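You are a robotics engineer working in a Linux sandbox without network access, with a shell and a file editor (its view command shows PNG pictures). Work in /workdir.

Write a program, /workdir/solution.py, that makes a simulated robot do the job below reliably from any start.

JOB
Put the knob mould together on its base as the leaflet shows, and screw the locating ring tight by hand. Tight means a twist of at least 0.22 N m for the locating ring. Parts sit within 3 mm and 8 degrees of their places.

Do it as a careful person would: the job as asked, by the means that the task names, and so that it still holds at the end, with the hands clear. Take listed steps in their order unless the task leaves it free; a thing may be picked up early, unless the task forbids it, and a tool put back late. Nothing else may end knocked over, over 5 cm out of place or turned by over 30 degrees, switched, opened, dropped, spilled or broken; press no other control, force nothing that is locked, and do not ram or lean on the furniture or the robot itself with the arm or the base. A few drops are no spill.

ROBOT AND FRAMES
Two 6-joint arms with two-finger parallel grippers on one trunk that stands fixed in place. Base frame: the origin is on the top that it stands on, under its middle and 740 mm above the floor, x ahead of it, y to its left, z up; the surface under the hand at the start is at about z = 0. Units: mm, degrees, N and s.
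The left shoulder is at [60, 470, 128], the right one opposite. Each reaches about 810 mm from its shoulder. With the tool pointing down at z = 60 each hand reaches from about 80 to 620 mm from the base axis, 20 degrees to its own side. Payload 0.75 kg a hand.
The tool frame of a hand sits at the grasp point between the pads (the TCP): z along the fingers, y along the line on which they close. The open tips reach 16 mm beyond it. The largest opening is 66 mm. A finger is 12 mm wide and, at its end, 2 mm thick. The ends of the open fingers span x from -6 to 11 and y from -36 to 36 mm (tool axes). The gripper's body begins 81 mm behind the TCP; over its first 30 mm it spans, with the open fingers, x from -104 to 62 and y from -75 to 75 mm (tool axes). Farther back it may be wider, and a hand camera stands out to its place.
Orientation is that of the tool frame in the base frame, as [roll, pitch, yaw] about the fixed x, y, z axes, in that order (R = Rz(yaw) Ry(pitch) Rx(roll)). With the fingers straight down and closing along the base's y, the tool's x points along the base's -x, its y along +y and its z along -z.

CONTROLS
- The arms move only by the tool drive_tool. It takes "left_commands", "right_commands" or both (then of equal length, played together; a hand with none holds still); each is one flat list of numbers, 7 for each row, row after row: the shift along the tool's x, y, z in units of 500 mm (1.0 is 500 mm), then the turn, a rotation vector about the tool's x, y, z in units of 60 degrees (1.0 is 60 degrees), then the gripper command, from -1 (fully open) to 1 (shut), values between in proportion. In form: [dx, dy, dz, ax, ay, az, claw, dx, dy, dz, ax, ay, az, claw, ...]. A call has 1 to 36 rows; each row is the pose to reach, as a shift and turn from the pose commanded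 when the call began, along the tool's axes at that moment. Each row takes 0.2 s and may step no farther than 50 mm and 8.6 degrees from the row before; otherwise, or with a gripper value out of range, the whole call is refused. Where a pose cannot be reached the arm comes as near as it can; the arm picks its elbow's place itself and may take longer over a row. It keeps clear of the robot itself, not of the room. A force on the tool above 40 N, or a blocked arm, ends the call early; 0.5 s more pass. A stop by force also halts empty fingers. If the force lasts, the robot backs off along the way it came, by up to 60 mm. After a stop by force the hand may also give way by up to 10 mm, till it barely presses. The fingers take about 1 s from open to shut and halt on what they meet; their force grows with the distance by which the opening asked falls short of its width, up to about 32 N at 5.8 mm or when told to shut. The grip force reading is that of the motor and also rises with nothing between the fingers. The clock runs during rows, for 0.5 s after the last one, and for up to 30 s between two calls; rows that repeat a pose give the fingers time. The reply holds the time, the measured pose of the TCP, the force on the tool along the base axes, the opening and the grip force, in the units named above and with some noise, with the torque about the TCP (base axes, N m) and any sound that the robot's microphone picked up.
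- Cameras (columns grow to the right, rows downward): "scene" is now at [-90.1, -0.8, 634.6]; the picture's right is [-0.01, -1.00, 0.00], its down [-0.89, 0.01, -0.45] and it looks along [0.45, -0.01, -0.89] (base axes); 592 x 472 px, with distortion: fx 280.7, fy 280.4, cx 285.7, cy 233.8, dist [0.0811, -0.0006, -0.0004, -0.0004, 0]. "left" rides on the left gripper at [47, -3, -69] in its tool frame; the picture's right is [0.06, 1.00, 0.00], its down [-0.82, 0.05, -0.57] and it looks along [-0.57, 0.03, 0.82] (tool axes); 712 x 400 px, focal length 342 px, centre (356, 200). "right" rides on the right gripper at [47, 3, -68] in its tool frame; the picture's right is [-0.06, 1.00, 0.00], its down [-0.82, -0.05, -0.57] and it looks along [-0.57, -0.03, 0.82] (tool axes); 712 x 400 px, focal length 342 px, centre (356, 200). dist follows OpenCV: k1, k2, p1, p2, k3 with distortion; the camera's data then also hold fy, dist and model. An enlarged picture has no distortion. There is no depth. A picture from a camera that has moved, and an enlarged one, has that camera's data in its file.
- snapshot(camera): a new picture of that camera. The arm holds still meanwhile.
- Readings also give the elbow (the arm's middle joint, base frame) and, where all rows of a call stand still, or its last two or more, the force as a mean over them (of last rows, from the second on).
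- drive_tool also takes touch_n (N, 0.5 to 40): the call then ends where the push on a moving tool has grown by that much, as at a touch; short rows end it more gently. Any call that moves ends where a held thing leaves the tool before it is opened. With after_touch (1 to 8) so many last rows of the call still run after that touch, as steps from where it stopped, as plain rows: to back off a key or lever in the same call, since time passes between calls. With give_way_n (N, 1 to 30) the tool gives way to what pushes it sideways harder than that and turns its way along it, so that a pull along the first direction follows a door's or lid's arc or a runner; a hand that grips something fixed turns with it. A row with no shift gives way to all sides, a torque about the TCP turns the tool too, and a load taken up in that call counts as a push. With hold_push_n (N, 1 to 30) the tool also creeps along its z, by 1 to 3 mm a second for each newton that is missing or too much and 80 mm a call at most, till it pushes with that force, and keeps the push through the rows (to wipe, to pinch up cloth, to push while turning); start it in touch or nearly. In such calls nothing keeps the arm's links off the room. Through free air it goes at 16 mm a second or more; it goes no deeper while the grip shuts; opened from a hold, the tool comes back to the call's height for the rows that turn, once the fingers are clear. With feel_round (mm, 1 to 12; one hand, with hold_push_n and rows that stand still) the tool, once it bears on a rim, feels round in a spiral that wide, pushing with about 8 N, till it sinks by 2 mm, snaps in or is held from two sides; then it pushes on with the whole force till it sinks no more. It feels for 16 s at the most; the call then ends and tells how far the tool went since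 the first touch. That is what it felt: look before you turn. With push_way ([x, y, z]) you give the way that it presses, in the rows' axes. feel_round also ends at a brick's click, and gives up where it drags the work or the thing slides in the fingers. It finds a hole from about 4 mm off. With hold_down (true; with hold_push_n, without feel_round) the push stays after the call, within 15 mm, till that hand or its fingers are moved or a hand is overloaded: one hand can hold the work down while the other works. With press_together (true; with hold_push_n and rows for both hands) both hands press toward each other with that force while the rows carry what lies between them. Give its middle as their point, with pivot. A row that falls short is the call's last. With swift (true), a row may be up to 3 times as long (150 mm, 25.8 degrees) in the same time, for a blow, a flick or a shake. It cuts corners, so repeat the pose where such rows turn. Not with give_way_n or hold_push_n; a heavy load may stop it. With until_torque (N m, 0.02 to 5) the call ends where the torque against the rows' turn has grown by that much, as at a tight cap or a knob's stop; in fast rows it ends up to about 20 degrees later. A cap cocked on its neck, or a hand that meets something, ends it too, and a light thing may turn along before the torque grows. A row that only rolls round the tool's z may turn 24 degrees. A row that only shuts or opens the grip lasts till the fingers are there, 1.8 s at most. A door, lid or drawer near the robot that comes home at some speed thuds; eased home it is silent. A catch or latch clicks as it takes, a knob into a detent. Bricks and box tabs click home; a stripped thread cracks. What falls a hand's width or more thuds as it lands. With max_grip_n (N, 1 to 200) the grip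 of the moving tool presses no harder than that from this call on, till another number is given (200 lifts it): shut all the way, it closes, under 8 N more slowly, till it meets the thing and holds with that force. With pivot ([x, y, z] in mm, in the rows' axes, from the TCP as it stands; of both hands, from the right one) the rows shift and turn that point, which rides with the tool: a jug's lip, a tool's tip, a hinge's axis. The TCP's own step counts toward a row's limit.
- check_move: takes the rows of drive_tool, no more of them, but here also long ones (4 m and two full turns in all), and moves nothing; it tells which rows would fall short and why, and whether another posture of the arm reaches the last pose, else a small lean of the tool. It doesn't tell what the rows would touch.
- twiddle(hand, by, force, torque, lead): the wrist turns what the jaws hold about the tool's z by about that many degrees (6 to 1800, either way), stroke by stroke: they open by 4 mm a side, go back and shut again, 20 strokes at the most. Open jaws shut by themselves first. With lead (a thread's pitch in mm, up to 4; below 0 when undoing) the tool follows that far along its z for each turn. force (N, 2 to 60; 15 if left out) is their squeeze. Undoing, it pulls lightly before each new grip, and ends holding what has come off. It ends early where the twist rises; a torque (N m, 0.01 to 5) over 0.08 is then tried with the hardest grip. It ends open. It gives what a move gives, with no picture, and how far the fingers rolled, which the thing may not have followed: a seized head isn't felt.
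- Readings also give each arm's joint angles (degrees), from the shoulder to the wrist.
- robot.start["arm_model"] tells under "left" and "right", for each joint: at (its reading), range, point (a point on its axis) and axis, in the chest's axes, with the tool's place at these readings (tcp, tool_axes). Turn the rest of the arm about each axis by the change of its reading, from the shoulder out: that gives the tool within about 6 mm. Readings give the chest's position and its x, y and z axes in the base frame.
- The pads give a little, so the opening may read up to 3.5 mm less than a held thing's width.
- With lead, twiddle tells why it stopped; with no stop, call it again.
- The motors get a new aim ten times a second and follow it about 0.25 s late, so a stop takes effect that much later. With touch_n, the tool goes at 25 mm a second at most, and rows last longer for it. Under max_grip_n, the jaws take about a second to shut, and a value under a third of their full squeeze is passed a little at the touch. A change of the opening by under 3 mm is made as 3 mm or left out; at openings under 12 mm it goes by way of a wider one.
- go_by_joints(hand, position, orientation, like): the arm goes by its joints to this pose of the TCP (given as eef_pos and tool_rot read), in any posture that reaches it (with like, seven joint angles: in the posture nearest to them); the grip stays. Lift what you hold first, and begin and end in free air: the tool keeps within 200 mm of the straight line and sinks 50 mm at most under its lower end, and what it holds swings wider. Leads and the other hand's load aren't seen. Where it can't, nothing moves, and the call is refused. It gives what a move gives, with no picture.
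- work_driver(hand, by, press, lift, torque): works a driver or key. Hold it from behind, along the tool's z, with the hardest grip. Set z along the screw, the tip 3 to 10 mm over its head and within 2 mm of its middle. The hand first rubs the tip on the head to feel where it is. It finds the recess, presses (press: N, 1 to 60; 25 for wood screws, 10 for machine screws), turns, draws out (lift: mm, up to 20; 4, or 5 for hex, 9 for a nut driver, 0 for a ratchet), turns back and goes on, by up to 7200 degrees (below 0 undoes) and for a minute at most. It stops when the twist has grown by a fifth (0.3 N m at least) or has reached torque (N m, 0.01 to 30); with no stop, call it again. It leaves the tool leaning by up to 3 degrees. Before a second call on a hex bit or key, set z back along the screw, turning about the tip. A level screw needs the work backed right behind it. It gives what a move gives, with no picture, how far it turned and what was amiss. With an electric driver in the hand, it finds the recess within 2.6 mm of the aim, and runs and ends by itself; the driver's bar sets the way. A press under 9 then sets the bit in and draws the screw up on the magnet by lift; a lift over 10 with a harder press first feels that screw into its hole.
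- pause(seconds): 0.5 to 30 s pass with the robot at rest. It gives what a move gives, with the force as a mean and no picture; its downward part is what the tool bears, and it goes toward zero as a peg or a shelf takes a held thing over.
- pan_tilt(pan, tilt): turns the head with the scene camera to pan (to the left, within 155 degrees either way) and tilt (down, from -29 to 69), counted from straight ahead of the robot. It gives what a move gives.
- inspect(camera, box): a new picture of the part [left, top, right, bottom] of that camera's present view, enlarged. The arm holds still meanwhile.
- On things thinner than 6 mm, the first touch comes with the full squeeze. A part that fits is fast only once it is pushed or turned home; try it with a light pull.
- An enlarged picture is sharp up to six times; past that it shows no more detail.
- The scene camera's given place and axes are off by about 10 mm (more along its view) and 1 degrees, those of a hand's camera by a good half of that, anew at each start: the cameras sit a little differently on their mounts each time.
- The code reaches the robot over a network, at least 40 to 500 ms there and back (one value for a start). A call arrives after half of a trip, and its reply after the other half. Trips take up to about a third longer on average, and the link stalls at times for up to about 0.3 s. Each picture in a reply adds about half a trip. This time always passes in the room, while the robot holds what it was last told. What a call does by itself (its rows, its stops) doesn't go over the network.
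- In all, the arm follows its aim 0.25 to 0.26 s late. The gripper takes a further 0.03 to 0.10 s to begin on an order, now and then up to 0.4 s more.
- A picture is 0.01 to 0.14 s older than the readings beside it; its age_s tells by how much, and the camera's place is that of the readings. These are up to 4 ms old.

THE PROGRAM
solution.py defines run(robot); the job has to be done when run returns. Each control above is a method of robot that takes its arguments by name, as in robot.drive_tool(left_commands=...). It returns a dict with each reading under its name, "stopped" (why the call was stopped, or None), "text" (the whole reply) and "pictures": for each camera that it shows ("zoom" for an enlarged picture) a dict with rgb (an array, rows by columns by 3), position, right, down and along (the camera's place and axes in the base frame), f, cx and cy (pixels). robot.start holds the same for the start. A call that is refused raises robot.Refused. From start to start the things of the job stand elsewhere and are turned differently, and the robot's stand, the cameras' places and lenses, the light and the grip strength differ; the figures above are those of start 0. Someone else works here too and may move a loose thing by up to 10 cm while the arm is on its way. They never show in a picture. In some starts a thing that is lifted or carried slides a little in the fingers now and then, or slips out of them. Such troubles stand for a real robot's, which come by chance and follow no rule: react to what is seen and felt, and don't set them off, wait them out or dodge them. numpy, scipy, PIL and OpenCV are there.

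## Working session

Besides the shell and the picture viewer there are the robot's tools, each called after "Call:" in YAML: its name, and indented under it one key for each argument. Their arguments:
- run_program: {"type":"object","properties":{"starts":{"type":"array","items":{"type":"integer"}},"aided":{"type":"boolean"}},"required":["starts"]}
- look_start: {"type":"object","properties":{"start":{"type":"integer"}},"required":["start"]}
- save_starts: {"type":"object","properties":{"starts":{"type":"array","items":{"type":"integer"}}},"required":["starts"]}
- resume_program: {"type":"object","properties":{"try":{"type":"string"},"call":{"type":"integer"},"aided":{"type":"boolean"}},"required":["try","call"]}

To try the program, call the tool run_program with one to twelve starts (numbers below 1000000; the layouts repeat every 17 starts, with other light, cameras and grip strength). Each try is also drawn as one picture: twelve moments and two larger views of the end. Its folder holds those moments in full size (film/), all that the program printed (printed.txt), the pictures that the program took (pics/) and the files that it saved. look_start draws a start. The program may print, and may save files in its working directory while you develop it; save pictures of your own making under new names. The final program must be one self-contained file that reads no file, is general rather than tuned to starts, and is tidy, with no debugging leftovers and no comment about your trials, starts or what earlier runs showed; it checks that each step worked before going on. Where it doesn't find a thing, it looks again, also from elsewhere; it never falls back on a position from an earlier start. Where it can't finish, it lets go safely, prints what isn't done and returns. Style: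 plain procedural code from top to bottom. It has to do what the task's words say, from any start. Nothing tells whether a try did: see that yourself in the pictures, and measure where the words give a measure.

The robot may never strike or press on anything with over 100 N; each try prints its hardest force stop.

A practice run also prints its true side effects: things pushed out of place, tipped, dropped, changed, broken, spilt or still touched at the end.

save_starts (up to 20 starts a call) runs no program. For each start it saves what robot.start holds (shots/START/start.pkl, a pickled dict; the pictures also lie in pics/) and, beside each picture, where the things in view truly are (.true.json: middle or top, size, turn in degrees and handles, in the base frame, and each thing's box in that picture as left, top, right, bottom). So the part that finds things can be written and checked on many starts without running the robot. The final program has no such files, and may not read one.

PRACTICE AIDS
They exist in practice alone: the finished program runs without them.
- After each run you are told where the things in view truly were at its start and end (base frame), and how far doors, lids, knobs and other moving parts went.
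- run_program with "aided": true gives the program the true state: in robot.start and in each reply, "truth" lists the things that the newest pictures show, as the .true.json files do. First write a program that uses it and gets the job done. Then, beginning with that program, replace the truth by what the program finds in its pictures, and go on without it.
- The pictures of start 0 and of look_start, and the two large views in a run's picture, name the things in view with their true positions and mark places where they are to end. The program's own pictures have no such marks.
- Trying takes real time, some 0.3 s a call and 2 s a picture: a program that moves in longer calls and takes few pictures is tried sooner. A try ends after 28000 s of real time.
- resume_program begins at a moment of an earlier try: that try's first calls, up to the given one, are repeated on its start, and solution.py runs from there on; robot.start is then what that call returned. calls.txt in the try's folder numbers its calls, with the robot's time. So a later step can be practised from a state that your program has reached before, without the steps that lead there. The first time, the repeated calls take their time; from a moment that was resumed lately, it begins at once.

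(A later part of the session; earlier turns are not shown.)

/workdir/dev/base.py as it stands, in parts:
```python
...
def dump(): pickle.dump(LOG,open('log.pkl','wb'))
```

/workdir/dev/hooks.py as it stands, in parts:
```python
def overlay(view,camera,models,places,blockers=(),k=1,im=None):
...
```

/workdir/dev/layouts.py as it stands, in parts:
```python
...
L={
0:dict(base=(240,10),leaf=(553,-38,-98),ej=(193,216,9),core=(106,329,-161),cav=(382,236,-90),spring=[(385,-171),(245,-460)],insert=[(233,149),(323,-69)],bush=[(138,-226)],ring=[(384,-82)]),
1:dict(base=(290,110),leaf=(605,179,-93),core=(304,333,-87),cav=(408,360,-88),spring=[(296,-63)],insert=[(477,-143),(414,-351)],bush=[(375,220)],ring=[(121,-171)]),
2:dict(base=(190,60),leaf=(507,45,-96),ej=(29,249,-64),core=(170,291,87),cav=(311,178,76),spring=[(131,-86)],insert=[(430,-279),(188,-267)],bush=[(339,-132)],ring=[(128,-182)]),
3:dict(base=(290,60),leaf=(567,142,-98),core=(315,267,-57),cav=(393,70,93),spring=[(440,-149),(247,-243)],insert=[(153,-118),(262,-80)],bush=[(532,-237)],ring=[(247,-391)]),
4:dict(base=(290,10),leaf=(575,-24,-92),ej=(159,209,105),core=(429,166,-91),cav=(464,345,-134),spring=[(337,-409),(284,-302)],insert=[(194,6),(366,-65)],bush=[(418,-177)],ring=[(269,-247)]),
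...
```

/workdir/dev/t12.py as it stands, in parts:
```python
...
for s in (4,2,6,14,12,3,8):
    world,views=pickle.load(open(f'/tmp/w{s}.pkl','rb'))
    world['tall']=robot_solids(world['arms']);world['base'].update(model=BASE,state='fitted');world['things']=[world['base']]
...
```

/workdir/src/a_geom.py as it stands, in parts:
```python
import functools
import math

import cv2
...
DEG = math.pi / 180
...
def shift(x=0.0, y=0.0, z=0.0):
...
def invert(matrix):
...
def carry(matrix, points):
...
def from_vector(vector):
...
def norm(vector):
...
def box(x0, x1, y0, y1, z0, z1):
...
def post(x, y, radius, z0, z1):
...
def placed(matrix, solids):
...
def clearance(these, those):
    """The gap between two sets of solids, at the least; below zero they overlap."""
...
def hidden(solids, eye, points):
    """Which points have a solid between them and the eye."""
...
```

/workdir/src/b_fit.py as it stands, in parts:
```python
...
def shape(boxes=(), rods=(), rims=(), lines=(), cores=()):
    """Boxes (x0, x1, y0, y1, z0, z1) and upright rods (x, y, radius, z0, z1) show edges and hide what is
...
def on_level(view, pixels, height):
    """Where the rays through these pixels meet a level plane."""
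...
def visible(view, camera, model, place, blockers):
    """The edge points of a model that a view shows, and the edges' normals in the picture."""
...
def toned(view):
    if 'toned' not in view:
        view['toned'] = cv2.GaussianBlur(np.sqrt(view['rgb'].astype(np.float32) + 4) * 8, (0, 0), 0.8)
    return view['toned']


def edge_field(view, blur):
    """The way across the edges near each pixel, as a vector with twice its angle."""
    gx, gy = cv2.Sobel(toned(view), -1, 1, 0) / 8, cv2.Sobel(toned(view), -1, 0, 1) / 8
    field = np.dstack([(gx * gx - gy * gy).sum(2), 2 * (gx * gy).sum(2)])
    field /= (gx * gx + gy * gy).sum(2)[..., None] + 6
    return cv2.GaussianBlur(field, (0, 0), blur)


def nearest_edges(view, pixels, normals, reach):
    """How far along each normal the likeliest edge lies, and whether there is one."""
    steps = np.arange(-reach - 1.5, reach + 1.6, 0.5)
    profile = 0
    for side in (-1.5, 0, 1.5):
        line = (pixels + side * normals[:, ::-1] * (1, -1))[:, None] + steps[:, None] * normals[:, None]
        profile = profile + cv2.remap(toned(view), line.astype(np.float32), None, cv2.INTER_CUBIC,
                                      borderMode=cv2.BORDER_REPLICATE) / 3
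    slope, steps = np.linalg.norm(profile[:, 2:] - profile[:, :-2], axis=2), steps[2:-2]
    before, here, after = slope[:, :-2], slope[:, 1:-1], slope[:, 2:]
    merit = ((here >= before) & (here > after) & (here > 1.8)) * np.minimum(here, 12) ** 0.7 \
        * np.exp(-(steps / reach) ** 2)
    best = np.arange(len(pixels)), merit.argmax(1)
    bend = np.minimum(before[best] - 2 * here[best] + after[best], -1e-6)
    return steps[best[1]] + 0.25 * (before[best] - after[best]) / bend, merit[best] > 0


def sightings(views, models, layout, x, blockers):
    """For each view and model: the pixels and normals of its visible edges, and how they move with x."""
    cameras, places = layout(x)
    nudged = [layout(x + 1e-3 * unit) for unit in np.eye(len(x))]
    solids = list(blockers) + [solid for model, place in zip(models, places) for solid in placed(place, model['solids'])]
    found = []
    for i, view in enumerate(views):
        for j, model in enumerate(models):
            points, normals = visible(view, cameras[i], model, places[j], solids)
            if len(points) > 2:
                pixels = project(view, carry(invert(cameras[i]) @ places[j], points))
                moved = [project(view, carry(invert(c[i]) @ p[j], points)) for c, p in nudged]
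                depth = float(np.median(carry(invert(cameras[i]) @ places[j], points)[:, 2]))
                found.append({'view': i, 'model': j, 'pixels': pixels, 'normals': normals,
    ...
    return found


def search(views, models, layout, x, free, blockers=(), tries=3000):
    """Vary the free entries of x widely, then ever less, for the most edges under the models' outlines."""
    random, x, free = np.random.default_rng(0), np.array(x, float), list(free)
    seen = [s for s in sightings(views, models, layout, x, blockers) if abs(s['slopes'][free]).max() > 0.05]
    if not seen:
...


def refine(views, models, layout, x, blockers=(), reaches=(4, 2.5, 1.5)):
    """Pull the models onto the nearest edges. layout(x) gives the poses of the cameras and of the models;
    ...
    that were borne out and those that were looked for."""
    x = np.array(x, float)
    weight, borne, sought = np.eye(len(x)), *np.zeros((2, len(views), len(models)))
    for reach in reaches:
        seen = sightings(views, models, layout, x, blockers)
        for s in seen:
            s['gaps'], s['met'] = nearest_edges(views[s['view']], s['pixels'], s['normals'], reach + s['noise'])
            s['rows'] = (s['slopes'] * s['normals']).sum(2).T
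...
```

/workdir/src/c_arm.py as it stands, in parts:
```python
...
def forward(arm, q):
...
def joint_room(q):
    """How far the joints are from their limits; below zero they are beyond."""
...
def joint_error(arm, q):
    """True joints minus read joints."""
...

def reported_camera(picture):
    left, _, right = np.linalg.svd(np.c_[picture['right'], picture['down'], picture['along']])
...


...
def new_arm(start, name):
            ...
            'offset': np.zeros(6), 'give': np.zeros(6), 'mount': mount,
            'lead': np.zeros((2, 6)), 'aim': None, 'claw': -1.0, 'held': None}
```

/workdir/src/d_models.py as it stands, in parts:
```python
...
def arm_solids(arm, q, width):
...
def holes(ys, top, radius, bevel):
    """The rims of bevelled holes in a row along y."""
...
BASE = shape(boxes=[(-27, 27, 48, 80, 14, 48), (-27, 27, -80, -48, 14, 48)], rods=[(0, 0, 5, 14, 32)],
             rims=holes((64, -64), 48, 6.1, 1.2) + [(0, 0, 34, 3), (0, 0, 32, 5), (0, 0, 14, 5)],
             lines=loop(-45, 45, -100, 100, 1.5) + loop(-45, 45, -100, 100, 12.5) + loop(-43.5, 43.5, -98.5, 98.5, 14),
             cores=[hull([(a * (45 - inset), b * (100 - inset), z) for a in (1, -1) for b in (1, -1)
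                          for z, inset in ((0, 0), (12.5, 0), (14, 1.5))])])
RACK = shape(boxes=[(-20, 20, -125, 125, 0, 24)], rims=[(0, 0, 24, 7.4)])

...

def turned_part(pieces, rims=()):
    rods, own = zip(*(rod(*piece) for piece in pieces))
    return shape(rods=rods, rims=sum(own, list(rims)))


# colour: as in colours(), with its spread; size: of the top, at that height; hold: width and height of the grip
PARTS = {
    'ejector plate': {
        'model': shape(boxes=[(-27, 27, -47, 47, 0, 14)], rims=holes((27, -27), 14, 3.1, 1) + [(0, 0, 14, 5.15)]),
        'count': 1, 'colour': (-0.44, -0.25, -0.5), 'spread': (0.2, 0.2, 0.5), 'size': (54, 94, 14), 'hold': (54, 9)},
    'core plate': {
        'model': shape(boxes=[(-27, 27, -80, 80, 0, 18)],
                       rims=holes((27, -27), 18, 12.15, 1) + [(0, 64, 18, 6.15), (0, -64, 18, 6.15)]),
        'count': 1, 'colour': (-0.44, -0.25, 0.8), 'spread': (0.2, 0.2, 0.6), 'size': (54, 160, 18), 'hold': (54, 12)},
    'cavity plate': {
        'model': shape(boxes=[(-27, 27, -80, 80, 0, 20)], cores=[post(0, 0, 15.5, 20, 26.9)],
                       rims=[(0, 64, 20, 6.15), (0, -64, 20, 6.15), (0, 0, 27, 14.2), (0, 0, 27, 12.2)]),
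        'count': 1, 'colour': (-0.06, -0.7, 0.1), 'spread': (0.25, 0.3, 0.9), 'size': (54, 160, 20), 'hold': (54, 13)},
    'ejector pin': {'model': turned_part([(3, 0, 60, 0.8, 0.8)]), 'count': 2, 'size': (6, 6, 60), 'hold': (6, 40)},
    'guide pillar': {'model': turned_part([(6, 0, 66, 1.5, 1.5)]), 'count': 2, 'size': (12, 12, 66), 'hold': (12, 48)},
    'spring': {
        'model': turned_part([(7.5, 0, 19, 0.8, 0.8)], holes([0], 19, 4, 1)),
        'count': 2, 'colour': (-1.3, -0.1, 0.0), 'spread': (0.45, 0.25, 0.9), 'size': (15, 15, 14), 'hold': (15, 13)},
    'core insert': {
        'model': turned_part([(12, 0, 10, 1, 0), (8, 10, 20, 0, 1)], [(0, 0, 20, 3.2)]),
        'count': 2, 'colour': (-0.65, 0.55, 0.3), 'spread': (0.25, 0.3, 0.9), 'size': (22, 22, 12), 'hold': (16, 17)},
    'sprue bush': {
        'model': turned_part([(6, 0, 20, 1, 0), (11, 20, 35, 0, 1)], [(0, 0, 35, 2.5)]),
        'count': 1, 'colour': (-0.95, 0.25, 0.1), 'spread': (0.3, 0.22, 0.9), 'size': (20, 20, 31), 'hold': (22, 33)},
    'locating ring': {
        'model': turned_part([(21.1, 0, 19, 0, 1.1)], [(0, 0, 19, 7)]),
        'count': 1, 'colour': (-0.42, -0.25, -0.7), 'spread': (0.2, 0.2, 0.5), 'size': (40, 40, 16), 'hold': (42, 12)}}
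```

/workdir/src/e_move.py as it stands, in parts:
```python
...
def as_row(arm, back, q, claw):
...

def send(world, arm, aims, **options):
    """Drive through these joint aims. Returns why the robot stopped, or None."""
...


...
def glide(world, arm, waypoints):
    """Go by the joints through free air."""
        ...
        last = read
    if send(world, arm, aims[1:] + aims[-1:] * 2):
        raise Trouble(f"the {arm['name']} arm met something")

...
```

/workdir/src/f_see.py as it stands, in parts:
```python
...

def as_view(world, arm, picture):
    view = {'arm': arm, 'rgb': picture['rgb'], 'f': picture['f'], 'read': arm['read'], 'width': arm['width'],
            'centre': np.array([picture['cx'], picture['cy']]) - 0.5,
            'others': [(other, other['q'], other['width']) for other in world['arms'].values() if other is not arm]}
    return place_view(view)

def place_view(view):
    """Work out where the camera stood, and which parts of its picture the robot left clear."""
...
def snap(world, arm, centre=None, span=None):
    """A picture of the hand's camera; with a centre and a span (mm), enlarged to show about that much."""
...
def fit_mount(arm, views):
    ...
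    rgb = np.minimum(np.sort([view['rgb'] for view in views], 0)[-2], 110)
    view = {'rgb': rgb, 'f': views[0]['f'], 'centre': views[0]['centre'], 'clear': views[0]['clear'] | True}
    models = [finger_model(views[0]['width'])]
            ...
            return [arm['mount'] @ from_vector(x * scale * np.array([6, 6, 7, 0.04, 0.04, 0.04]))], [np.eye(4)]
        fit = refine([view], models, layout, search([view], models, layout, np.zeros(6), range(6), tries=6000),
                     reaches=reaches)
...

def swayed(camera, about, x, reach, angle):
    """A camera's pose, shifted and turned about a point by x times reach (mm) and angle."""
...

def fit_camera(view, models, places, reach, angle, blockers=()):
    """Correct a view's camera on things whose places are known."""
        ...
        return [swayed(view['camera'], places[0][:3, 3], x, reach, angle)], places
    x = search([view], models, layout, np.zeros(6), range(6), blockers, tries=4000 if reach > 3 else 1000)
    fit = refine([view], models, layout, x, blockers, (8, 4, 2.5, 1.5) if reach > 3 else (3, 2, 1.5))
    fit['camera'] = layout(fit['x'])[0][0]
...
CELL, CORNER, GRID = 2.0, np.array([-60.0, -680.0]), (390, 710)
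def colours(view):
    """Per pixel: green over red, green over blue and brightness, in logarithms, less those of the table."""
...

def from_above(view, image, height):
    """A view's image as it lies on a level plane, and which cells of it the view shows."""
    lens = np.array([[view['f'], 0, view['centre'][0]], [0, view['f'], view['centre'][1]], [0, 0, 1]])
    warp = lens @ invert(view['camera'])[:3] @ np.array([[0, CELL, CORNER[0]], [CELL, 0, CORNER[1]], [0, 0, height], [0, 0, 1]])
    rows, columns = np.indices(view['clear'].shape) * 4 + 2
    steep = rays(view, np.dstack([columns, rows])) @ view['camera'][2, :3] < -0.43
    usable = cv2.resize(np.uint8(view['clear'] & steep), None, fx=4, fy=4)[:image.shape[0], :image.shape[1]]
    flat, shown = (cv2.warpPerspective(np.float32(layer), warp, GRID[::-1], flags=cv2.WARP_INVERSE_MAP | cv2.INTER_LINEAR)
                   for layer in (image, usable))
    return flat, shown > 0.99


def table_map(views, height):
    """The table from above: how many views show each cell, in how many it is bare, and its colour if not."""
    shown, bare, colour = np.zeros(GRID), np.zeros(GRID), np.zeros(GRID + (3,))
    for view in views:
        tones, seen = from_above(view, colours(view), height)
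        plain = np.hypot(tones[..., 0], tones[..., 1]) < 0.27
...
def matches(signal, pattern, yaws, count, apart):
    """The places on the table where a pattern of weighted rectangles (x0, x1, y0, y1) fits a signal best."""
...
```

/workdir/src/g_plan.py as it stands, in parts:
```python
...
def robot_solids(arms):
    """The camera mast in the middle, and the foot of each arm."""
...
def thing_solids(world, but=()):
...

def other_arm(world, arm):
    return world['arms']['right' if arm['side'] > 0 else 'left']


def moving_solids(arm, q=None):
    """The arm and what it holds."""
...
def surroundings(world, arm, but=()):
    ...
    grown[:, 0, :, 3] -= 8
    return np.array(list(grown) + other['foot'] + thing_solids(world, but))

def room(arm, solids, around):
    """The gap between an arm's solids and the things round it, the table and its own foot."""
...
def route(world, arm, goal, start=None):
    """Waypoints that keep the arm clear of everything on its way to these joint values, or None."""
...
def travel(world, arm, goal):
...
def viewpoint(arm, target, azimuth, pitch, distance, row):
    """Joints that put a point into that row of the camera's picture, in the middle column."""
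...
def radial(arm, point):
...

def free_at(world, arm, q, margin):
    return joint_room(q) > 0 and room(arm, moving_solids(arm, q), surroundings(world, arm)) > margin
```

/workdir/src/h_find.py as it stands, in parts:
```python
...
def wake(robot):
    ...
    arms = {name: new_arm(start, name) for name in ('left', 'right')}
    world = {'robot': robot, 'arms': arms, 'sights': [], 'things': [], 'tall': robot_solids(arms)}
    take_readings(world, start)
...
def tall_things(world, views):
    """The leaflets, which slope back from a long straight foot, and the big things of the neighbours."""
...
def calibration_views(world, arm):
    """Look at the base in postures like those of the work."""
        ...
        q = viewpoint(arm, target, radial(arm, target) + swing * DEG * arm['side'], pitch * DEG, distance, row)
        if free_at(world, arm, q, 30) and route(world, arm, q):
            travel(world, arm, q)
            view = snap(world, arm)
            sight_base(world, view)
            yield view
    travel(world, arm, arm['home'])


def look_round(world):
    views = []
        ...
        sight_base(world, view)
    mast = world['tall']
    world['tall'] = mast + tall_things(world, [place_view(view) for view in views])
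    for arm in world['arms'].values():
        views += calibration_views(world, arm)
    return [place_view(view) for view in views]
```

```bash
cd /workdir && python - <<'E'
p='/workdir/src/d_models.py';s=open(p).read()
a=s.index("RACK = shape")
s=s[:a]+'''

def turned_part(pieces, rims=()):
    """A round part from its pieces (radius, z0, z1, bevel at the foot, bevel at the top)."""
    rods = [(0, 0, radius, z0 + foot, z1 - top) for radius, z0, z1, foot, top in pieces]
    own = {rim for radius, z0, z1, foot, top in pieces
           for rim in ((0, 0, z0 + foot, radius), (0, 0, z1 - top, radius), (0, 0, z1, radius - top))}
    return shape(rods=rods, rims=sorted(own) + list(rims))


# colour: as colours() gives it; top: width, length and height of what shows from above; hold: width and height.
PARTS = {
    'ejector plate': {
        'model': shape(boxes=[(-27, 27, -47, 47, 0, 14)], rims=holes((27, -27), 14, 3.1, 1) + [(0, 0, 14, 5.15)]),
        'count': 1, 'colour': (-0.45, -0.27, -0.45), 'spread': (0.16, 0.16, 0.55), 'top': (54, 94, 14), 'hold': (54, 10)},
    'core plate': {
        'model': shape(boxes=[(-27, 27, -80, 80, 0, 18)],
                       rims=holes((27, -27), 18, 12.15, 1) + [(0, 64, 18, 6.15), (0, -64, 18, 6.15)]),
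        'count': 1, 'colour': (-0.44, -0.25, 0.8), 'spread': (0.16, 0.11, 0.6), 'top': (54, 160, 18), 'hold': (54, 12)},
    'cavity plate': {
        'model': shape(boxes=[(-27, 27, -80, 80, 0, 20)], cores=[post(0, 0, 15.5, 20, 26.9)],
                       rims=[(0, 64, 20, 6.15), (0, -64, 20, 6.15), (0, 0, 27, 14.2), (0, 0, 27, 12.2)]),
        'count': 1, 'colour': (-0.13, -0.6, 0.0), 'spread': (0.22, 0.25, 0.9), 'top': (54, 160, 20), 'hold': (54, 13)},
    'spring': {
        'model': turned_part([(7.5, 0, 19, 0.8, 0.8)], holes([0], 19, 4, 1)),
        'count': 2, 'colour': (-1.3, -0.13, -0.15), 'spread': (0.55, 0.2, 0.8), 'top': (14, 14, 12), 'hold': (15, 14)},
    'core insert': {
        'model': turned_part([(12, 0, 10, 1, 0), (8, 10, 20, 0, 1)], [(0, 0, 20, 3.2)]),
        'count': 2, 'colour': (-0.65, 0.55, 0.1), 'spread': (0.22, 0.3, 0.9), 'top': (22, 22, 12), 'hold': (16, 18)},
    'sprue bush': {
        'model': turned_part([(6, 0, 20, 1, 0), (11, 20, 35, 0, 1)], [(0, 0, 35, 2.5)]),
        'count': 1, 'colour': (-0.95, 0.23, 0.1), 'spread': (0.25, 0.18, 0.9), 'top': (20, 20, 30), 'hold': (22, 34)},
    'locating ring': {
        'model': turned_part([(21.1, 0, 19, 0, 1.1)], [(0, 0, 19, 7)]),
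        'count': 1, 'colour': (-0.43, -0.27, -0.45), 'spread': (0.16, 0.16, 0.55), 'top': (40, 40, 16), 'hold': (42, 13)},
    'rack': {
        'model': shape(boxes=[(-20, 20, -125, 125, 0, 24)]),
        'count': 1, 'colour': (-0.47, -0.14, 0.75), 'spread': (0.16, 0.13, 0.6), 'top': (40, 250, 24)},
    'ejector pin': {'model': turned_part([(3, 0, 60, 0.8, 0.8)]), 'count': 2, 'top': (6, 6, 60), 'hold': (6, 40)},
    'guide pillar': {'model': turned_part([(6, 0, 66, 1.5, 1.5)]), 'count': 2, 'top': (12, 12, 66), 'hold': (12, 48)}}
RACK_HOLES = [shift(0, y, 4) for y in (-100, -50, 0, 50, 100)]
'''
open(p,'w').write(s)

p='/workdir/src/b_fit.py';s=open(p).read()
s=s.replace("points, normals = visible(view, cameras[i], model, places[j], solids)","points, normals = visible(view, cameras[i], model, places[j], solids + view['blockers'])")
s=s.replace("def sightings(views, models, layout, x, blockers):","def sightings(views, models, layout, x):")
s=s.replace("solids = list(blockers) + [solid","solids = [solid")
s=s.replace("free, blockers=(), tries=3000","free, tries=3000").replace("layout, x, blockers) if","layout, x) if")
s=s.replace("x, blockers=(), reaches","x, reaches").replace("seen = sightings(views, models, layout, x, blockers)","seen = sightings(views, models, layout, x)")
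s=s.replace("""    if 'toned' not in view:
        view['toned'] = cv2.GaussianBlur(np.sqrt(view['rgb'].astype(np.float32) + 4) * 8, (0, 0), 0.8)
    return view['toned']
""","""    return cv2.GaussianBlur(cv2.sqrt(np.float32(view['rgb']) + 4) * 8, (0, 0), 0.8)
""")
s=s.replace("    gx, gy = cv2.Sobel(toned(view), -1, 1, 0) / 8, cv2.Sobel(toned(view), -1, 0, 1) / 8\n","    image = toned(view)\n    gx, gy = cv2.Sobel(image, -1, 1, 0) / 8, cv2.Sobel(image, -1, 0, 1) / 8\n")
s=s.replace("def nearest_edges(view, pixels","def nearest_edges(image, pixels").replace("cv2.remap(toned(view), line","cv2.remap(image, line")
s=s.replace("nearest_edges(views[s['view']], s['pixels']","nearest_edges(images[s['view']], s['pixels']")
s=s.replace("    x = np.array(x, float)\n    weight, borne","    x, images = np.array(x, float), [toned(view) for view in views]\n    weight, borne")
open(p,'w').write(s)

p='/workdir/src/f_see.py';s=open(p).read()
s=s.replace("""            'centre': np.array([picture['cx'], picture['cy']]) - 0.5,
            'others': [(other, other['q'], other['width']) for other in world['arms'].values() if other is not arm]}
    return place_view(view)""","""            'centre': np.array([picture['cx'], picture['cy']]) - 0.5,
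            'blockers': arm_solids(other, other['q'], other['width']) + world['tall']}
    return place_view(view)""").replace("def as_view(world, arm, picture):\n","def as_view(world, arm, picture):\n    other = other_arm(world, arm)\n")
s=s.replace("'clear': views[0]['clear'] | True}","'clear': views[0]['clear'] | True,\n            'blockers': []}")
s=s.replace("reach, angle, blockers=()):","reach, angle):").replace("range(6), blockers, tries","range(6), tries").replace("layout, x, blockers, (8","layout, x, (8")
a=s.index('def from_above');b=s.index('def table_map')
s=s[:a]+'''def from_above(view, image, height):
    """A view's image as it lies on a level plane, and which cells of that plane the view shows."""
    if 'table' not in view:
        rows, columns = np.indices(view['clear'].shape) * 4 + 2
        pixels = np.c_[columns.ravel(), rows.ravel()]
        points, eye = on_level(view, pixels, 10.0), view['camera'][:3, 3]
        shown = (carry(invert(view['camera']), points)[:, 2] < 2.3 * eye[2]) & view['clear'].ravel()
        shown[shown] = ~hidden(view['blockers'], eye, points[shown])
        view['table'] = cv2.resize(np.uint8(shown.reshape(rows.shape)), image.shape[1::-1])
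    lens = np.array([[view['f'], 0, view['centre'][0]], [0, view['f'], view['centre'][1]], [0, 0, 1]])
    cells = np.array([[0, CELL, CORNER[0]], [CELL, 0, CORNER[1]], [0, 0, height], [0, 0, 1]])
    flat, shown = (cv2.warpPerspective(np.float32(layer), lens @ invert(view['camera'])[:3] @ cells, GRID[::-1],
                                       flags=cv2.WARP_INVERSE_MAP | cv2.INTER_LINEAR) for layer in (image, view['table']))
    return flat, shown > 0.99


'''+s[b:]
open(p,'w').write(s)

p='/workdir/src/g_plan.py';s=open(p).read()
s=s.replace('''def other_arm(world, arm):
    return world['arms']['right' if arm['side'] > 0 else 'left']


''','')
open(p,'w').write(s)
p='/workdir/src/c_arm.py';s=open(p).read()
s=s.replace('''def reported_camera''','''def other_arm(world, arm):
    return world['arms']['right' if arm['side'] > 0 else 'left']


def reported_camera''')
open(p,'w').write(s)
E
cat >> src/h_find.py <<'E'


def likeness_map(views, part):
    """How much each cell of the table has the colour of a part."""
    total, shown = np.zeros(GRID), np.zeros(GRID)
    for view in views:
        like = np.exp(-(((colours(view) - np.float32(part['colour'])) / np.float32(part['spread'])) ** 2).sum(2))
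        flat, seen = from_above(view, like, part['top'][2])
        total, shown = total + flat * seen, shown + seen
    return total / np.maximum(shown, 1)


def candidates(world, views, kind, but=None):
    """Where the views show something with the colour and the size of a part, the likeliest first."""
    part = PARTS[kind]
    x, y = np.array(part['top'][:2]) / 2
    pattern = [((-x, x, -y, y), 1.0), ((x + 4, x + 14, -y, y), -0.3), ((-x - 14, -x - 4, -y, y), -0.3),
               ((-x, x, y + 4, y + 14), -0.3), ((-x, x, -y - 14, -y - 4), -0.3)]
    yaws = np.arange(0, 180, 4) * DEG if y > x else [0.0]
    taken = world['tall'] + thing_solids(world, [but]) + [foot for arm in world['arms'].values() for foot in arm['foot']]
    return [(score, place) for score, place in matches(likeness_map(views, part), pattern, yaws, 8, x + y / 2 + 8)
            if score > 0.12 and abs(place[1, 3] - world['base']['pose'][1, 3]) < 600
            and clearance(placed(place, [box(-x / 2, x / 2, -y / 2, y / 2, 2, 10)]), taken) > 0]
E
cat > dev/t17.py <<'E'
from lib import *
from layouts import L
N={'ej':'ejector plate','core':'core plate','cav':'cavity plate','spring':'spring','insert':'core insert','bush':'sprue bush','ring':'locating ring'}
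for s in map(int,sys.argv[1:]):
    world,views=pickle.load(open(f'/tmp/w{s}.pkl','rb'));t0=time.time()
    world['tall']=robot_solids(world['arms']);world['base'].update(kind='base',model=BASE,state='fitted');world['things']=[world['base']]
    for v in views:
        v.pop('colours',None);v.pop('toned',None)
        v['blockers']=[x for o,q,w in v['others'] for x in arm_solids(o,q,w)]+world['tall']
    tall=tall_things(world,views);world['tall']=world['tall']+tall
    for v in views: v['blockers']+=tall;del v['table']
    out=f'{s}: '
    for kind in('rack','core plate','cavity plate','ejector plate','locating ring','spring','core insert','sprue bush'):
        c=candidates(world,views,kind);n=PARTS[kind]['count']
        k=[a for a,b in N.items() if b==kind];ps=L[s].get(k[0],[]) if k else [np.array(L[s]['base'])+(65,-265)];ps=[ps] if isinstance(ps,tuple) else ps
        err=[round(min([norm(p[:2,3]-t[:2]) for _,p in c[:n]]+[999])) for t in ps]
        out+=f"{kind[:6]} {[round(float(a),2) for a,_ in c[:n+1]]} e{err} | "
        for sc,p in c[:n]: world['things'].append(dict(kind=kind,model=PARTS[kind]['model'],pose=p,state='loose'))
    print(out.replace('0.','.'),round(time.time()-t0))
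E
python dev/t17.py 0 1 2 3 4 5 6 7 8 > /tmp/o1 & python dev/t17.py 9 10 11 12 13 14 15 16 > /tmp/o2; wait; cat /tmp/o1 /tmp/o2
```

```text
0: rack [.62, .45] e[28] | core p [.68, .22] e[10] | cavity [.7, .25] e[21] | ejecto [.69] e[16] | locati [.49] e[27] | spring [.36, .27, .16] e[31, 40] | core i [.37, .27] e[21, 27] | sprue  [.39] e[29] |  4
1: rack [.52, .42] e[12] | core p [.82, .21] e[7] | cavity [.7, .24] e[8] | ejecto [.72] e[] | locati [.33] e[3] | spring [.26, .25, .14] e[7] | core i [.35, .32] e[10, 15] | sprue  [.68] e[6] |  4
2: rack [.72, .27] e[7] | core p [.85, .23] e[10] | cavity [.75, .25] e[9] | ejecto [.78] e[7] | locati [.63] e[6] | spring [.62, .58] e[7] | core i [.64, .53] e[8, 6] | sprue  [.54] e[5] |  4
3: rack [.65, .26] e[1] | core p [.83, .21] e[5] | cavity [.67, .23] e[4] | ejecto [.76] e[] | locati [.65] e[1] | spring [.51, .5] e[2, 1] | core i [.5, .45] e[4, 3] | sprue  [.67] e[2] |  4
4: rack [.8, .29] e[3] | core p [.79, .22] e[4] | cavity [.74, .24] e[4] | ejecto [.8, .32] e[1] | locati [.62] e[3] | spring [.62, .53] e[3, 4] | core i [.51, .44] e[3, 2] | sprue  [.66] e[1] |  4
5: rack [.71, .27] e[7] | core p [.78, .22] e[6] | cavity [.69, .22] e[10] | ejecto [.77, .3] e[] | locati [.66, .39] e[] | spring [.56, .48] e[9, 9] | core i [.5, .45] e[7, 8] | sprue  [.59] e[] |  4
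6: rack [.34, .21] e[1] | core p [.66, .18] e[6] | cavity [.67, .21] e[2] | ejecto [.8] e[0] | locati [.43] e[1] | spring [.58, .34, .21] e[1, 1] | core i [.34, .16, .14] e[47, 1] | sprue  [.34, .24] e[6] |  4
7: rack [.62, .27] e[11] | core p [.8, .21] e[13] | cavity [.71, .24] e[13] | ejecto [.8] e[14] | locati [.6] e[14] | spring [.66, .47] e[15, 13] | core i [.48, .43] e[13, 17] | sprue  [.48] e[13] |  4
8: rack [.83, .48] e[4] | core p [.84, .31] e[7] | cavity [.76, .25] e[7] | ejecto [.79] e[] | locati [.63, .35] e[5] | spring [.58, .5] e[6] | core i [.57, .54] e[7] | sprue  [.75] e[7] |  4
9: rack [.78, .47] e[3] | core p [.82, .36] e[1] | cavity [.76, .25] e[2] | ejecto [.83] e[] | locati [.65] e[2] | spring [.61, .56, .18] e[3, 1] | core i [.55, .45] e[2, 2] | sprue  [.72] e[] |  4
10: rack [.74, .27] e[3] | core p [.86, .22] e[6] | cavity [.74, .23] e[7] | ejecto [.66] e[] | locati [.58] e[7] | spring [.53, .51] e[4, 3] | core i [.54, .48] e[7, 3] | sprue  [.66] e[4] |  4
11: rack [.65, .23] e[18] | core p [.79, .22] e[9] | cavity [.7, .25] e[13] | ejecto [.86] e[] | locati [.46] e[16] | spring [.46, .44] e[21] | core i [.52, .29] e[16, 20] | sprue  [.38] e[15] |  4
12: rack [.63, .28] e[27] | core p [.84, .22] e[14] | cavity [.67, .22] e[19] | ejecto [.77] e[11] | locati [.35, .25] e[36] | spring [.44, .42] e[26] | core i [.44, .33] e[28] | sprue  [.3] e[24] |  4
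13: rack [.75, .28] e[11] | core p [.8, .21] e[9] | cavity [.72, .24] e[11] | ejecto [.65] e[7] | locati [.47, .34] e[14] | spring [.57, .49] e[16, 16] | core i [.44, .31] e[13, 13] | sprue  [.59] e[10] |  4
14: rack [.66, .24] e[11] | core p [.82, .21] e[8] | cavity [.72, .27] e[9] | ejecto [.74] e[] | locati [.6] e[7] | spring [.53, .5] e[17] | core i [.45, .44] e[9, 12] | sprue  [.53] e[] |  4
15: rack [.68, .27] e[1] | core p [.8, .21] e[5] | cavity [.68, .21] e[7] | ejecto [.76] e[] | locati [.59] e[] | spring [.5, .42, .13] e[3] | core i [.58, .46] e[6, 5] | sprue  [.6] e[4] |  4
16: rack [.75, .28] e[4] | core p [.85, .21] e[2] | cavity [.75, .25] e[4] | ejecto [.77] e[2] | locati [.65] e[5] | spring [.61, .52] e[4] | core i [.57, .48] e[4, 4] | sprue  [.66] e[3] |  4
```

```bash
cd /workdir && python - <<'E'
p='/workdir/src/c_arm.py';s=open(p).read()
s=s.replace("'lead': np.zeros((2, 6)), 'aim': None, 'claw': -1.0, 'held': None}","'lead': np.zeros((2, 6)), 'aim': None, 'claw': -1.0, 'held': None, 'sway': np.eye(4)}")
open(p,'w').write(s)
p='/workdir/src/h_find.py';s=open(p).read()
s=s.replace("""    mast = world['tall']
    world['tall'] = mast + tall_things(world, [place_view(view) for view in views])
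    for arm in world['arms'].values():
        views += calibration_views(world, arm)
    return [place_view(view) for view in views]
""","""    leaflets = tall_things(world, [place_view(view) for view in views])
    world['tall'] += leaflets
    for view in views:
        view['blockers'] += leaflets
    for arm in world['arms'].values():
        views += calibration_views(world, arm)
    return [place_view(view) for view in views]
""")
s=s.replace("if free_at(world, arm, q, 30) and route(world, arm, q):\n            travel(world, arm, q)\n            view = snap(world, arm)\n            sight","if go_look(world, arm, q):\n            view = snap(world, arm)\n            sight")
s=s.replace("""    travel(world, arm, arm['home'])


def look_round""","""    park(world, arm)


def look_round""")
s=s.replace("'things': [], 'tall': robot_solids(arms)}","'things': [], 'tall': robot_solids(arms),\n             'unknown': [box(150, 600, -650, 650, 0, 72)]}")
s+='''

def fit_scene(views, fixed, thing, frame, spread):
    """Measure how a thing lies; spread is how far it may have shifted and turned in that frame. The fixed
    things correct the cameras. A held thing rides with the hand of the first view."""
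    models, places = [other['model'] for other in fixed], [other['pose'] for other in fixed]
    sways = [np.eye(4)] * len(views)
    for k, view in enumerate(views if fixed else ()):
        alone = dict(view, camera=view['arm']['sway'] @ view['camera'],
                     blockers=view['blockers'] + placed(thing['pose'], thing['model']['solids']))
        sways[k] = fit_camera(alone, models, places, 2.5, 0.6 * DEG)['camera'] @ invert(view['camera'])

    def layout(x):
        moved = [swayed(sway, frame[:3, 3], x[6 * k + 6:6 * k + 12], 1.0, 0.3 * DEG) if fixed else sway
                 for k, sway in enumerate(sways)]
        place = frame @ from_vector(x[:6] * spread) @ invert(frame) @ thing['pose']
        return [sway @ view['camera'] for sway, view in zip(moved, views)], \\
            [moved[0] @ place if thing['state'] == 'held' else place] + places

    models = [thing['model']] + models
    x = search(views, models, layout, np.zeros(6 + 6 * len(views) * bool(fixed)), range(6))
    fit = refine(views, models, layout, x, (6, 4, 2.5, 1.5))
    cameras, places = layout(fit['x'])
    show(views, cameras, models, places, thing['kind'], fit)  #dev
    for view, camera in zip(views, cameras):
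        view['arm']['sway'] = camera @ invert(view['camera'])
    return places[0], fit['support'][0] * (fit['borne'][:, 0].sum() > 30)


def middle(thing):
    return carry(thing['pose'], (0, 0, PARTS[thing['kind']]['top'][2] * 0.6))


def extent(thing):
    return max(PARTS[thing['kind']]['top']) + 10


def locate(world, view, thing, doubt):
    """Refine the pose of a loose thing from one view. Returns whether the view shows it."""
    view = dict(view, blockers=view['blockers'] + thing_solids(world, [thing]))
    spread = np.array([doubt, doubt, 1.5, 0.5 * DEG, 0.5 * DEG, doubt / 80 * (thing['kind'] not in ROUND)])
    place, support = fit_scene([view], [], thing, shift(*middle(thing)), spread)
    if support > 0.62:
        thing['pose'] = place
    return support > 0.62


def look_at(world, point, span, distance=250, swings=(0, 35, -35, 70, -70)):
    """Enlarged views of a point, from one side after another."""
    for arm in sorted(world['arms'].values(), key=lambda arm: norm(point - arm['shoulder'])):
        for swing in swings:
            for pitch in (15, -5, 35, -22):
                q = viewpoint(arm, point, radial(arm, point) + swing * DEG, pitch * DEG, distance, 110)
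                eye = (forward(arm, q) @ arm['mount'])[:3, 3]
                if joint_room(q) > 0 and not hidden(world['tall'] + arm['foot'], eye, point[None]).any():
                    park(world, other_arm(world, arm))
                    if go_look(world, arm, q):
                        yield snap(world, arm, point, span)
                        break


def examine(world, thing, doubt=7.0, looks=2):
    """Look closely at where a loose thing is thought to be. Returns whether it is there."""
    views = look_at(world, middle(thing), extent(thing) + 5 * doubt, 200 + extent(thing) / 2)
    return any(locate(world, view, thing, doubt) for view in itertools.islice(views, looks))


def new_thing(kind, place):
    return {'kind': kind, 'model': PARTS[kind]['model'], 'pose': place, 'state': 'loose'}


def of_kind(world, kind):
    return [thing for thing in world['things'] if thing['kind'] == kind]


def find_parts(world, views, kind):
    for _, place in candidates(world, views, kind)[:4]:
        thing = new_thing(kind, place)
        if len(of_kind(world, kind)) < PARTS[kind]['count'] and examine(world, thing) \\
                and all(norm(middle(thing) - middle(other)) > 12 for other in of_kind(world, kind)):
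            world['things'].append(thing)


def find_rods(world, rack):
    """See which holes of the rack hold pins and which pillars."""
    for hole in RACK_HOLES[:2] + RACK_HOLES[:1:-1]:
        rods = [new_thing(kind, rack['pose'] @ hole) for kind in ('guide pillar', 'ejector pin')
                if len(of_kind(world, kind)) < PARTS[kind]['count']]
        for view in itertools.islice(look_at(world, carry(rack['pose'] @ hole, (0, 0, 42)), 65, 200), 2 * bool(rods)):
            found = next((thing for thing in rods if locate(world, view, thing, 1.5)), None)
            if found:
                world['things'].append(found)
                break


def survey(world):
    views = look_round(world)
    for kind in PARTS:
        if 'colour' in PARTS[kind]:
            find_parts(world, views, kind)
    for rack in of_kind(world, 'rack'):
        find_rods(world, rack)
    world['unknown'] = []
'''
open(p,'w').write(s)
p='/workdir/src/a_geom.py';s=open(p).read()
s=s.replace("import functools\n","import functools\nimport itertools\n")
open(p,'w').write(s)
p='/workdir/src/d_models.py';s=open(p).read()
s+="ROUND = ('spring', 'core insert', 'sprue bush', 'locating ring', 'ejector pin', 'guide pillar')\n"
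open(p,'w').write(s)
p='/workdir/src/g_plan.py';s=open(p).read()
s=s.replace("list(grown) + other['foot'] + thing_solids(world, but))","list(grown) + other['foot'] + world['unknown'] + thing_solids(world, but))")
s=s[:s.index("def free_at")]+'''def go_look(world, arm, q):
    """Go to these joint values if there is room. Returns whether the arm went."""
    way = joint_room(q) > 0 and room(arm, moving_solids(arm, q), surroundings(world, arm)) > 25 and route(world, arm, q)
    if way and allowed(world, arm, way):
        glide(world, arm, way)
        return True
    return False


def park(world, arm):
    if norm(arm['q'] - arm['home']) > 8 * DEG:
        travel(world, arm, arm['home'])
'''
open(p,'w').write(s)
p='/workdir/src/e_move.py';s=open(p).read()
s=s.replace('''def send(world''','''def allowed(world, arm, waypoints):
    """Whether the robot would follow this way of true joint values."""
    aims = [arm['aim']] + [q - joint_error(arm, q) for q in waypoints]
    path = [a + (b - a) * t for a, b in zip(aims, aims[1:]) for t in np.linspace(0, 1, 36 // len(waypoints) + 1)[1:]]
    back = invert(forward(arm, arm['aim']))
    rows = [value for q in path for value in as_row(arm, back, q, arm['claw'])]
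    try:
        text = world['robot'].check_move(**{arm['name'] + '_commands': rows})['text']
    except world['robot'].Refused as refusal:
        text = str(refusal)
    if 'every row' not in text: print('NOT ALLOWED', (waypoints[-1] / DEG).round(), text)  #dev
    return 'every row' in text


def send(world''')
s=s.replace('''    if send(world, arm, aims[1:] + aims[-1:] * 2):
        raise''','''    arm['sway'] = np.eye(4)
    if send(world, arm, aims[1:] + aims[-1:] * 2):
        raise''')
open(p,'w').write(s)
E
cat >> dev/hooks.py <<'E'

SHOWN=[0]
def show(views,cameras,models,places,label,fit):
    SHOWN[0]+=1
    ims=[overlay(v,c,models,places,v['blockers']) for v,c in zip(views,cameras)]
    cv2.putText(ims[0],f"{SHOWN[0]} {label} {fit['support'].round(2)}",(5,18),cv2.FONT_HERSHEY_SIMPLEX,0.55,(255,255,0),1,cv2.LINE_AA)
    cv2.imwrite(f'fit{SHOWN[0]:03d}.jpg',np.hstack(ims)[:,:,::-1],[1,88])
    print(f"  fit{SHOWN[0]:03d} {label} sup {fit['support'].round(2)} n {fit['borne'][:,0].astype(int)} x {fit['x'][:6].round(1)}")
E
cat > dev/find_main.py <<'E'
import pickle,time,os,resource
def run(robot):
    np.set_printoptions(precision=2,suppress=True,linewidth=170)
    world=wake(robot);survey(world)
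    for arm in world['arms'].values(): park(world,arm)
    print('base',world['base']['pose'][:2,3],'resid',np.sqrt(np.mean([s['miss']**2 for s in world['sights']],0))/np.repeat([1,DEG],3))
    del world['robot'];pickle.dump(world,open('world.pkl','wb'))
    print([(t['kind'][:8],*map(int,t['pose'][:3,3].round())) for t in world['things']])
    print('cpu',time.process_time(),'mem',resource.getrusage(0).ru_maxrss//1000,os.uname().nodename,os.cpu_count())
E
python dev/build.py dev/find_main.py; uname -n
```

```text
1180 lines
vm
```

Call:
run_program:
  starts: [0,3,6]

```text
start 0: the program ran to its end; ended at 238 s after 196 calls; force stops 0; side effects: none; picture: runs/013_start0/film.png
truly, at the start (base frame, mm): ejector plate middle [193.0, 216.0, 7.0], turned 9.0 degrees; core plate middle [106.0, 329.0, 9.0], turned -161.0 degrees; cavity plate middle [382.0, 236.0, 14.0], turned -90.0 degrees; ejector pin middle [305.0, -155.0, 34.0], turned -90.0 degrees; guide pillar middle [305.0, -305.0, 37.0], turned -90.0 degrees; return spring middle [385.0, -171.0, 10.0], turned 83.0 degrees; core insert middle [233.0, 149.0, 10.0], turned -77.0 degrees; ejector pin middle [305.0, -205.0, 34.0], turned -90.0 degrees; guide pillar middle [305.0, -355.0, 37.0], turned -90.0 degrees; return spring middle [245.0, -460.0, 10.0], turned -128.0 degrees; core insert middle [323.0, -69.0, 10.0], turned -75.0 degrees; sprue bush middle [138.0, -226.0, 18.0], turned -146.0 degrees; locating ring middle [384.0, -82.0, 10.0], turned -32.0 degrees; mould base middle [240.0, 10.0, 24.0], turned -90.0 degrees; mould leaflet middle [553.0, -38.0, 133.0], turned -98.0 degrees
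truly, at the end (base frame, mm): ejector plate middle [193.0, 216.0, 7.0], turned 9.0 degrees; core plate middle [106.0, 329.0, 9.0], turned -161.0 degrees; cavity plate middle [382.0, 236.0, 14.0], turned -90.0 degrees; ejector pin middle [305.0, -155.0, 34.0], turned -90.0 degrees; guide pillar middle [305.0, -305.0, 37.0], turned -90.0 degrees; return spring middle [385.0, -171.0, 10.0], turned 83.0 degrees; core insert middle [233.0, 149.0, 10.0], turned -77.0 degrees; ejector pin middle [305.0, -205.0, 34.0], turned -90.0 degrees; guide pillar middle [305.0, -355.0, 37.0], turned -90.0 degrees; return spring middle [245.0, -460.0, 10.0], turned -128.0 degrees; core insert middle [323.0, -69.0, 10.0], turned -75.0 degrees; sprue bush middle [138.0, -226.0, 18.0], turned -146.0 degrees; locating ring middle [384.0, -82.0, 10.0], turned -32.0 degrees; red test plug middle [222.0, 636.0, 6.0], turned 0.0 degrees; brown test plug middle [270.0, 636.0, 6.0], turned 0.0 degrees; blue test plug middle [174.0, 636.0, 6.0], turned 0.0 degrees
  fit001 ejector plate sup [0.95] n [387] x [ 0.   0.1  0.3 -0.2 -1.  -0.1]
  fit002 core plate sup [0.86] n [427] x [ 0.2  0.2  0.7 -0.3 -0.7  0.3]
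  fit003 cavity plate sup [0.95] n [411] x [ 0.  -0.   1.3  0.3 -1.5  0.1]
  fit004 spring sup [0.81] n [208] x [ 0.4  0.2 -1.7  0.2 -1.4  0. ]
  fit005 spring sup [0.84] n [201] x [ 0.1  0.  -1.5 -0.2 -1.2  0. ]
  fit006 core insert sup [0.97] n [314] x [ 0.1 -0.2  0.5 -0.4 -1.   0. ]
  fit007 core insert sup [0.94] n [306] x [ 0.2 -0.1  0.4 -0.1 -0.5  0. ]
  fit008 sprue bush sup [0.94] n [260] x [ 0.1 -0.1 -0.1 -0.2 -1.2  0. ]
  fit009 locating ring sup [0.9] n [376] x [-0.1 -0.2  0.  -0.5 -0.7  0. ]
  fit010 rack sup [0.97] n [276] x [-0.3 -0.2  1.3 -1.3 -0.8 -0. ]
  fit011 guide pillar sup [0.93] n [154] x [ 0.5  0.5 -1.1  0.7  0.2  0. ]
  fit012 guide pillar sup [0.94] n [154] x [ 0.7  0.2 -1.2  0.5  0.3  0. ]
  fit013 ejector pin sup [0.97] n [113] x [ 1.  -0.4 -0.3  0.2  0.2  0. ]
  fit014 ejector pin sup [0.94] n [108] x [ 0.8 -0.  -0.3  0.2  0.4  0. ]
base [235.99   8.13] resid [1.31 0.61 0.77 0.29 0.67 0.12]
[('base', 236, 8, 0), ('ejector ', 190, 215, 0), ('core pla', 103, 329, 1), ('cavity p', 378, 234, 2), ('spring', 383, -170, -2), ('spring', 239, -460, -2), ('core ins', 319, -71, 1), ('core ins', 230, 147, 1), ('sprue bu', 135, -229, 0), ('locating', 379, -84, 0), ('rack', 298, -258, 2), ('guide pi', 298, -357, 5), ('guide pi', 299, -307, 5), ('ejector ', 300, -158, 4), ('ejector ', 299, -208, 5)]
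cpu 27.439389971 mem 250 vm 2

start 3: the program ran to its end; ended at 165 s after 176 calls; force stops 0; side effects: none; picture: runs/013_start3/film.png
truly, at the start (base frame, mm): core plate middle [315.0, 267.0, 9.0], turned -57.0 degrees; cavity plate middle [393.0, 70.0, 14.0], turned 93.0 degrees; ejector pin middle [355.0, -105.0, 34.0], turned -90.0 degrees; guide pillar middle [355.0, -255.0, 37.0], turned -90.0 degrees; return spring middle [440.0, -149.0, 10.0], turned 148.0 degrees; ejector pin middle [355.0, -155.0, 34.0], turned -90.0 degrees; guide pillar middle [355.0, -305.0, 37.0], turned -90.0 degrees; sprue bush middle [532.0, -237.0, 18.0], turned 60.0 degrees; mould base middle [290.0, 60.0, 24.0], turned -90.0 degrees; mould leaflet middle [567.0, 142.0, 133.0], turned -98.0 degrees
truly, at the end (base frame, mm): cavity plate middle [393.0, 70.0, 14.0], turned 93.0 degrees; ejector pin middle [355.0, -105.0, 34.0], turned -90.0 degrees; guide pillar middle [355.0, -255.0, 37.0], turned -90.0 degrees; return spring middle [440.0, -149.0, 10.0], turned 148.0 degrees; core insert middle [153.0, -118.0, 10.0], turned 100.0 degrees; ejector pin middle [355.0, -155.0, 34.0], turned -90.0 degrees; guide pillar middle [355.0, -305.0, 37.0], turned -90.0 degrees; return spring middle [247.0, -243.0, 10.0], turned 40.0 degrees; core insert middle [262.0, -80.0, 10.0], turned 39.0 degrees; sprue bush middle [532.0, -237.0, 18.0], turned 60.0 degrees; locating ring middle [247.0, -391.0, 10.0], turned 52.0 degrees; mould base middle [290.0, 60.0, 24.0], turned -90.0 degrees
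  fit001 ejector plate sup [0.97] n [366] x [-0.1 -0.   0.4 -0.1 -0.3  0. ]
  fit002 core plate sup [0.85] n [388] x [-0.2  0.1  0.6  1.  -0.7  0.2]
  fit003 cavity plate sup [0.95] n [400] x [ 0.   0.2  0.1  0.4 -1.2 -0.1]
  fit004 spring sup [0.77] n [199] x [ 0.3  0.1 -3.   0.5 -0.9  0. ]
  fit005 spring sup [0.78] n [202] x [ 0.4  0.3 -2.7  0.5 -0.6  0. ]
  fit006 core insert sup [0.94] n [304] x [ 0.1  0.1 -0.  -0.   0.   0. ]
  fit007 core insert sup [0.97] n [316] x [-0.1  0.   0.4 -0.1  0.   0. ]
  fit008 sprue bush sup [0.98] n [269] x [-0.3 -0.3 -0.2 -0.3 -0.3  0. ]
  fit009 locating ring sup [0.94] n [386] x [-0.  -0.2 -0.3 -0.5  0.4  0. ]
  fit010 rack sup [0.96] n [271] x [ 0.1 -0.   0.  -0.8  0.1 -0.1]
  fit011 guide pillar sup [0.95] n [157] x [ 0.3  0.2 -0.8  0.1  0.3  0. ]
  fit012 guide pillar sup [0.95] n [158] x [ 0.4  0.4 -0.5  0.2  0.2  0. ]
  fit013 ejector pin sup [0.98] n [116] x [0.1 0.6 0.1 0.2 0.3 0. ]
  fit014 ejector pin sup [0.97] n [112] x [ 0.3  0.3 -0.1  0.1  0.3  0. ]
base [293.73  60.68] resid [0.95 0.48 0.48 0.15 0.31 0.07]
[('base', 294, 61, 0), ('ejector ', 135, 332, 1), ('core pla', 319, 269, 1), ('cavity p', 396, 71, 0), ('spring', 444, -147, -4), ('spring', 251, -240, -4), ('core ins', 264, -79, 0), ('core ins', 155, -116, 1), ('sprue bu', 534, -238, 0), ('locating', 248, -391, 0), ('rack', 356, -206, 0), ('guide pi', 356, -306, 4), ('guide pi', 357, -255, 4), ('ejector ', 357, -105, 4), ('ejector ', 357, -156, 4)]
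cpu 24.701500557 mem 245 vm 2

start 6: the program ran to its end; ended at 193 s after 173 calls; force stops 0; side effects: none; picture: runs/013_start6/film.png
truly, at the start (base frame, mm): core plate middle [238.0, 602.0, 9.0], turned -19.0 degrees; cavity plate middle [474.0, 580.0, 14.0], turned 84.0 degrees; ejector pin middle [355.0, 95.0, 34.0], turned -90.0 degrees; guide pillar middle [355.0, -55.0, 37.0], turned -90.0 degrees; return spring middle [439.0, 274.0, 10.0], turned -71.0 degrees; core insert middle [319.0, -148.0, 10.0], turned 61.0 degrees; ejector pin middle [355.0, 45.0, 34.0], turned -90.0 degrees; guide pillar middle [355.0, -105.0, 37.0], turned -90.0 degrees; core insert middle [291.0, 130.0, 10.0], turned -88.0 degrees; sprue bush middle [466.0, -21.0, 18.0], turned 33.0 degrees; locating ring middle [447.0, 117.0, 10.0], turned 43.0 degrees; mould base middle [290.0, 260.0, 24.0], turned -90.0 degrees; mould leaflet middle [605.0, 255.0, 133.0], turned -87.0 degrees; hot end leaflet middle [639.0, -360.0, 133.0], turned -90.0 degrees
truly, at the end (base frame, mm): ejector plate middle [160.0, 254.0, 7.0], turned -53.0 degrees; core plate middle [238.0, 602.0, 9.0], turned -19.0 degrees; cavity plate middle [474.0, 580.0, 14.0], turned 84.0 degrees; ejector pin middle [355.0, 95.0, 34.0], turned -90.0 degrees; guide pillar middle [355.0, -55.0, 37.0], turned -90.0 degrees; core insert middle [319.0, -148.0, 10.0], turned 61.0 degrees; ejector pin middle [355.0, 45.0, 34.0], turned -90.0 degrees; guide pillar middle [355.0, -105.0, 37.0], turned -90.0 degrees; return spring middle [219.0, 59.0, 10.0], turned 82.0 degrees; core insert middle [291.0, 130.0, 10.0], turned -88.0 degrees; sprue bush middle [466.0, -21.0, 18.0],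 turned 33.0 degrees; locating ring middle [447.0, 117.0, 10.0], turned 43.0 degrees; wide nozzle middle [350.0, -630.0, 251.0], turned -90.0 degrees; mould base middle [290.0, 260.0, 24.0], turned -90.0 degrees; screw-on guard middle [350.0, -630.0, 160.0], turned -90.0 degrees; stripped gun body middle [350.0, -565.0, 75.0], turned -90.0 degrees
  fit001 ejector plate sup [0.97] n [336] x [-0.2  0.2 -0.3  0.1 -0.2  0.3]
  fit002 core plate sup [0.94] n [477] x [-0.5 -0.1 -0.9  1.3 -0.1 -0.1]
  fit003 cavity plate sup [0.95] n [392] x [-0.1  0.1  0.   0.6 -0.5 -0.3]
  fit004 spring sup [0.8] n [207] x [ 0.6  0.  -2.4 -0.1 -1.4  0. ]
  fit005 spring sup [0.79] n [203] x [ 0.4 -0.4 -2.1 -1.1 -0.7  0. ]
  fit006 core insert sup [0.95] n [311] x [ 0.  -0.1  0.3 -0.2 -0.3  0. ]
  fit007 core insert sup [0.96] n [311] x [ 0.4  0.1  0.6 -0.2 -0.5  0. ]
  fit008 sprue bush sup [0.95] n [266] x [-0.6 -0.   2.  -0.4 -0.2  0. ]
  fit009 locating ring sup [0.91] n [383] x [-0.1  0.   0.5 -0.1 -0.5  0. ]
  fit010 rack sup [0.94] n [219] x [-0.3 -0.3  0.9 -0.8 -0.3  0. ]
  fit011 guide pillar sup [0.96] n [160] x [ 0.1  1.  -0.7  0.2  0.1  0. ]
  fit012 guide pillar sup [0.96] n [162] x [ 0.2  0.6 -0.3  0.1  0.2  0. ]
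  fit013 ejector pin sup [0.97] n [115] x [ 1.9  1.1  0.2  0.5 -0.3  0. ]
  fit014 ejector pin sup [0.99] n [119] x [ 2.4  0.9  0.1  0.4 -0.3  0. ]
base [290.45 261.55] resid [0.94 0.92 0.62 0.33 0.34 0.13]
[('base', 290, 262, 0), ('ejector ', 161, 256, 0), ('core pla', 235, 604, -1), ('cavity p', 471, 583, 0), ('spring', 442, 276, -4), ('spring', 223, 57, -3), ('core ins', 320, -147, 0), ('core ins', 293, 132, 1), ('sprue bu', 466, -16, 3), ('locating', 449, 120, 1), ('rack', 354, -4, 1), ('guide pi', 354, -102, 5), ('guide pi', 355, -53, 5), ('ejector ', 357, 98, 5), ('ejector ', 358, 48, 5)]
cpu 23.473537667 mem 233 vm 2
```

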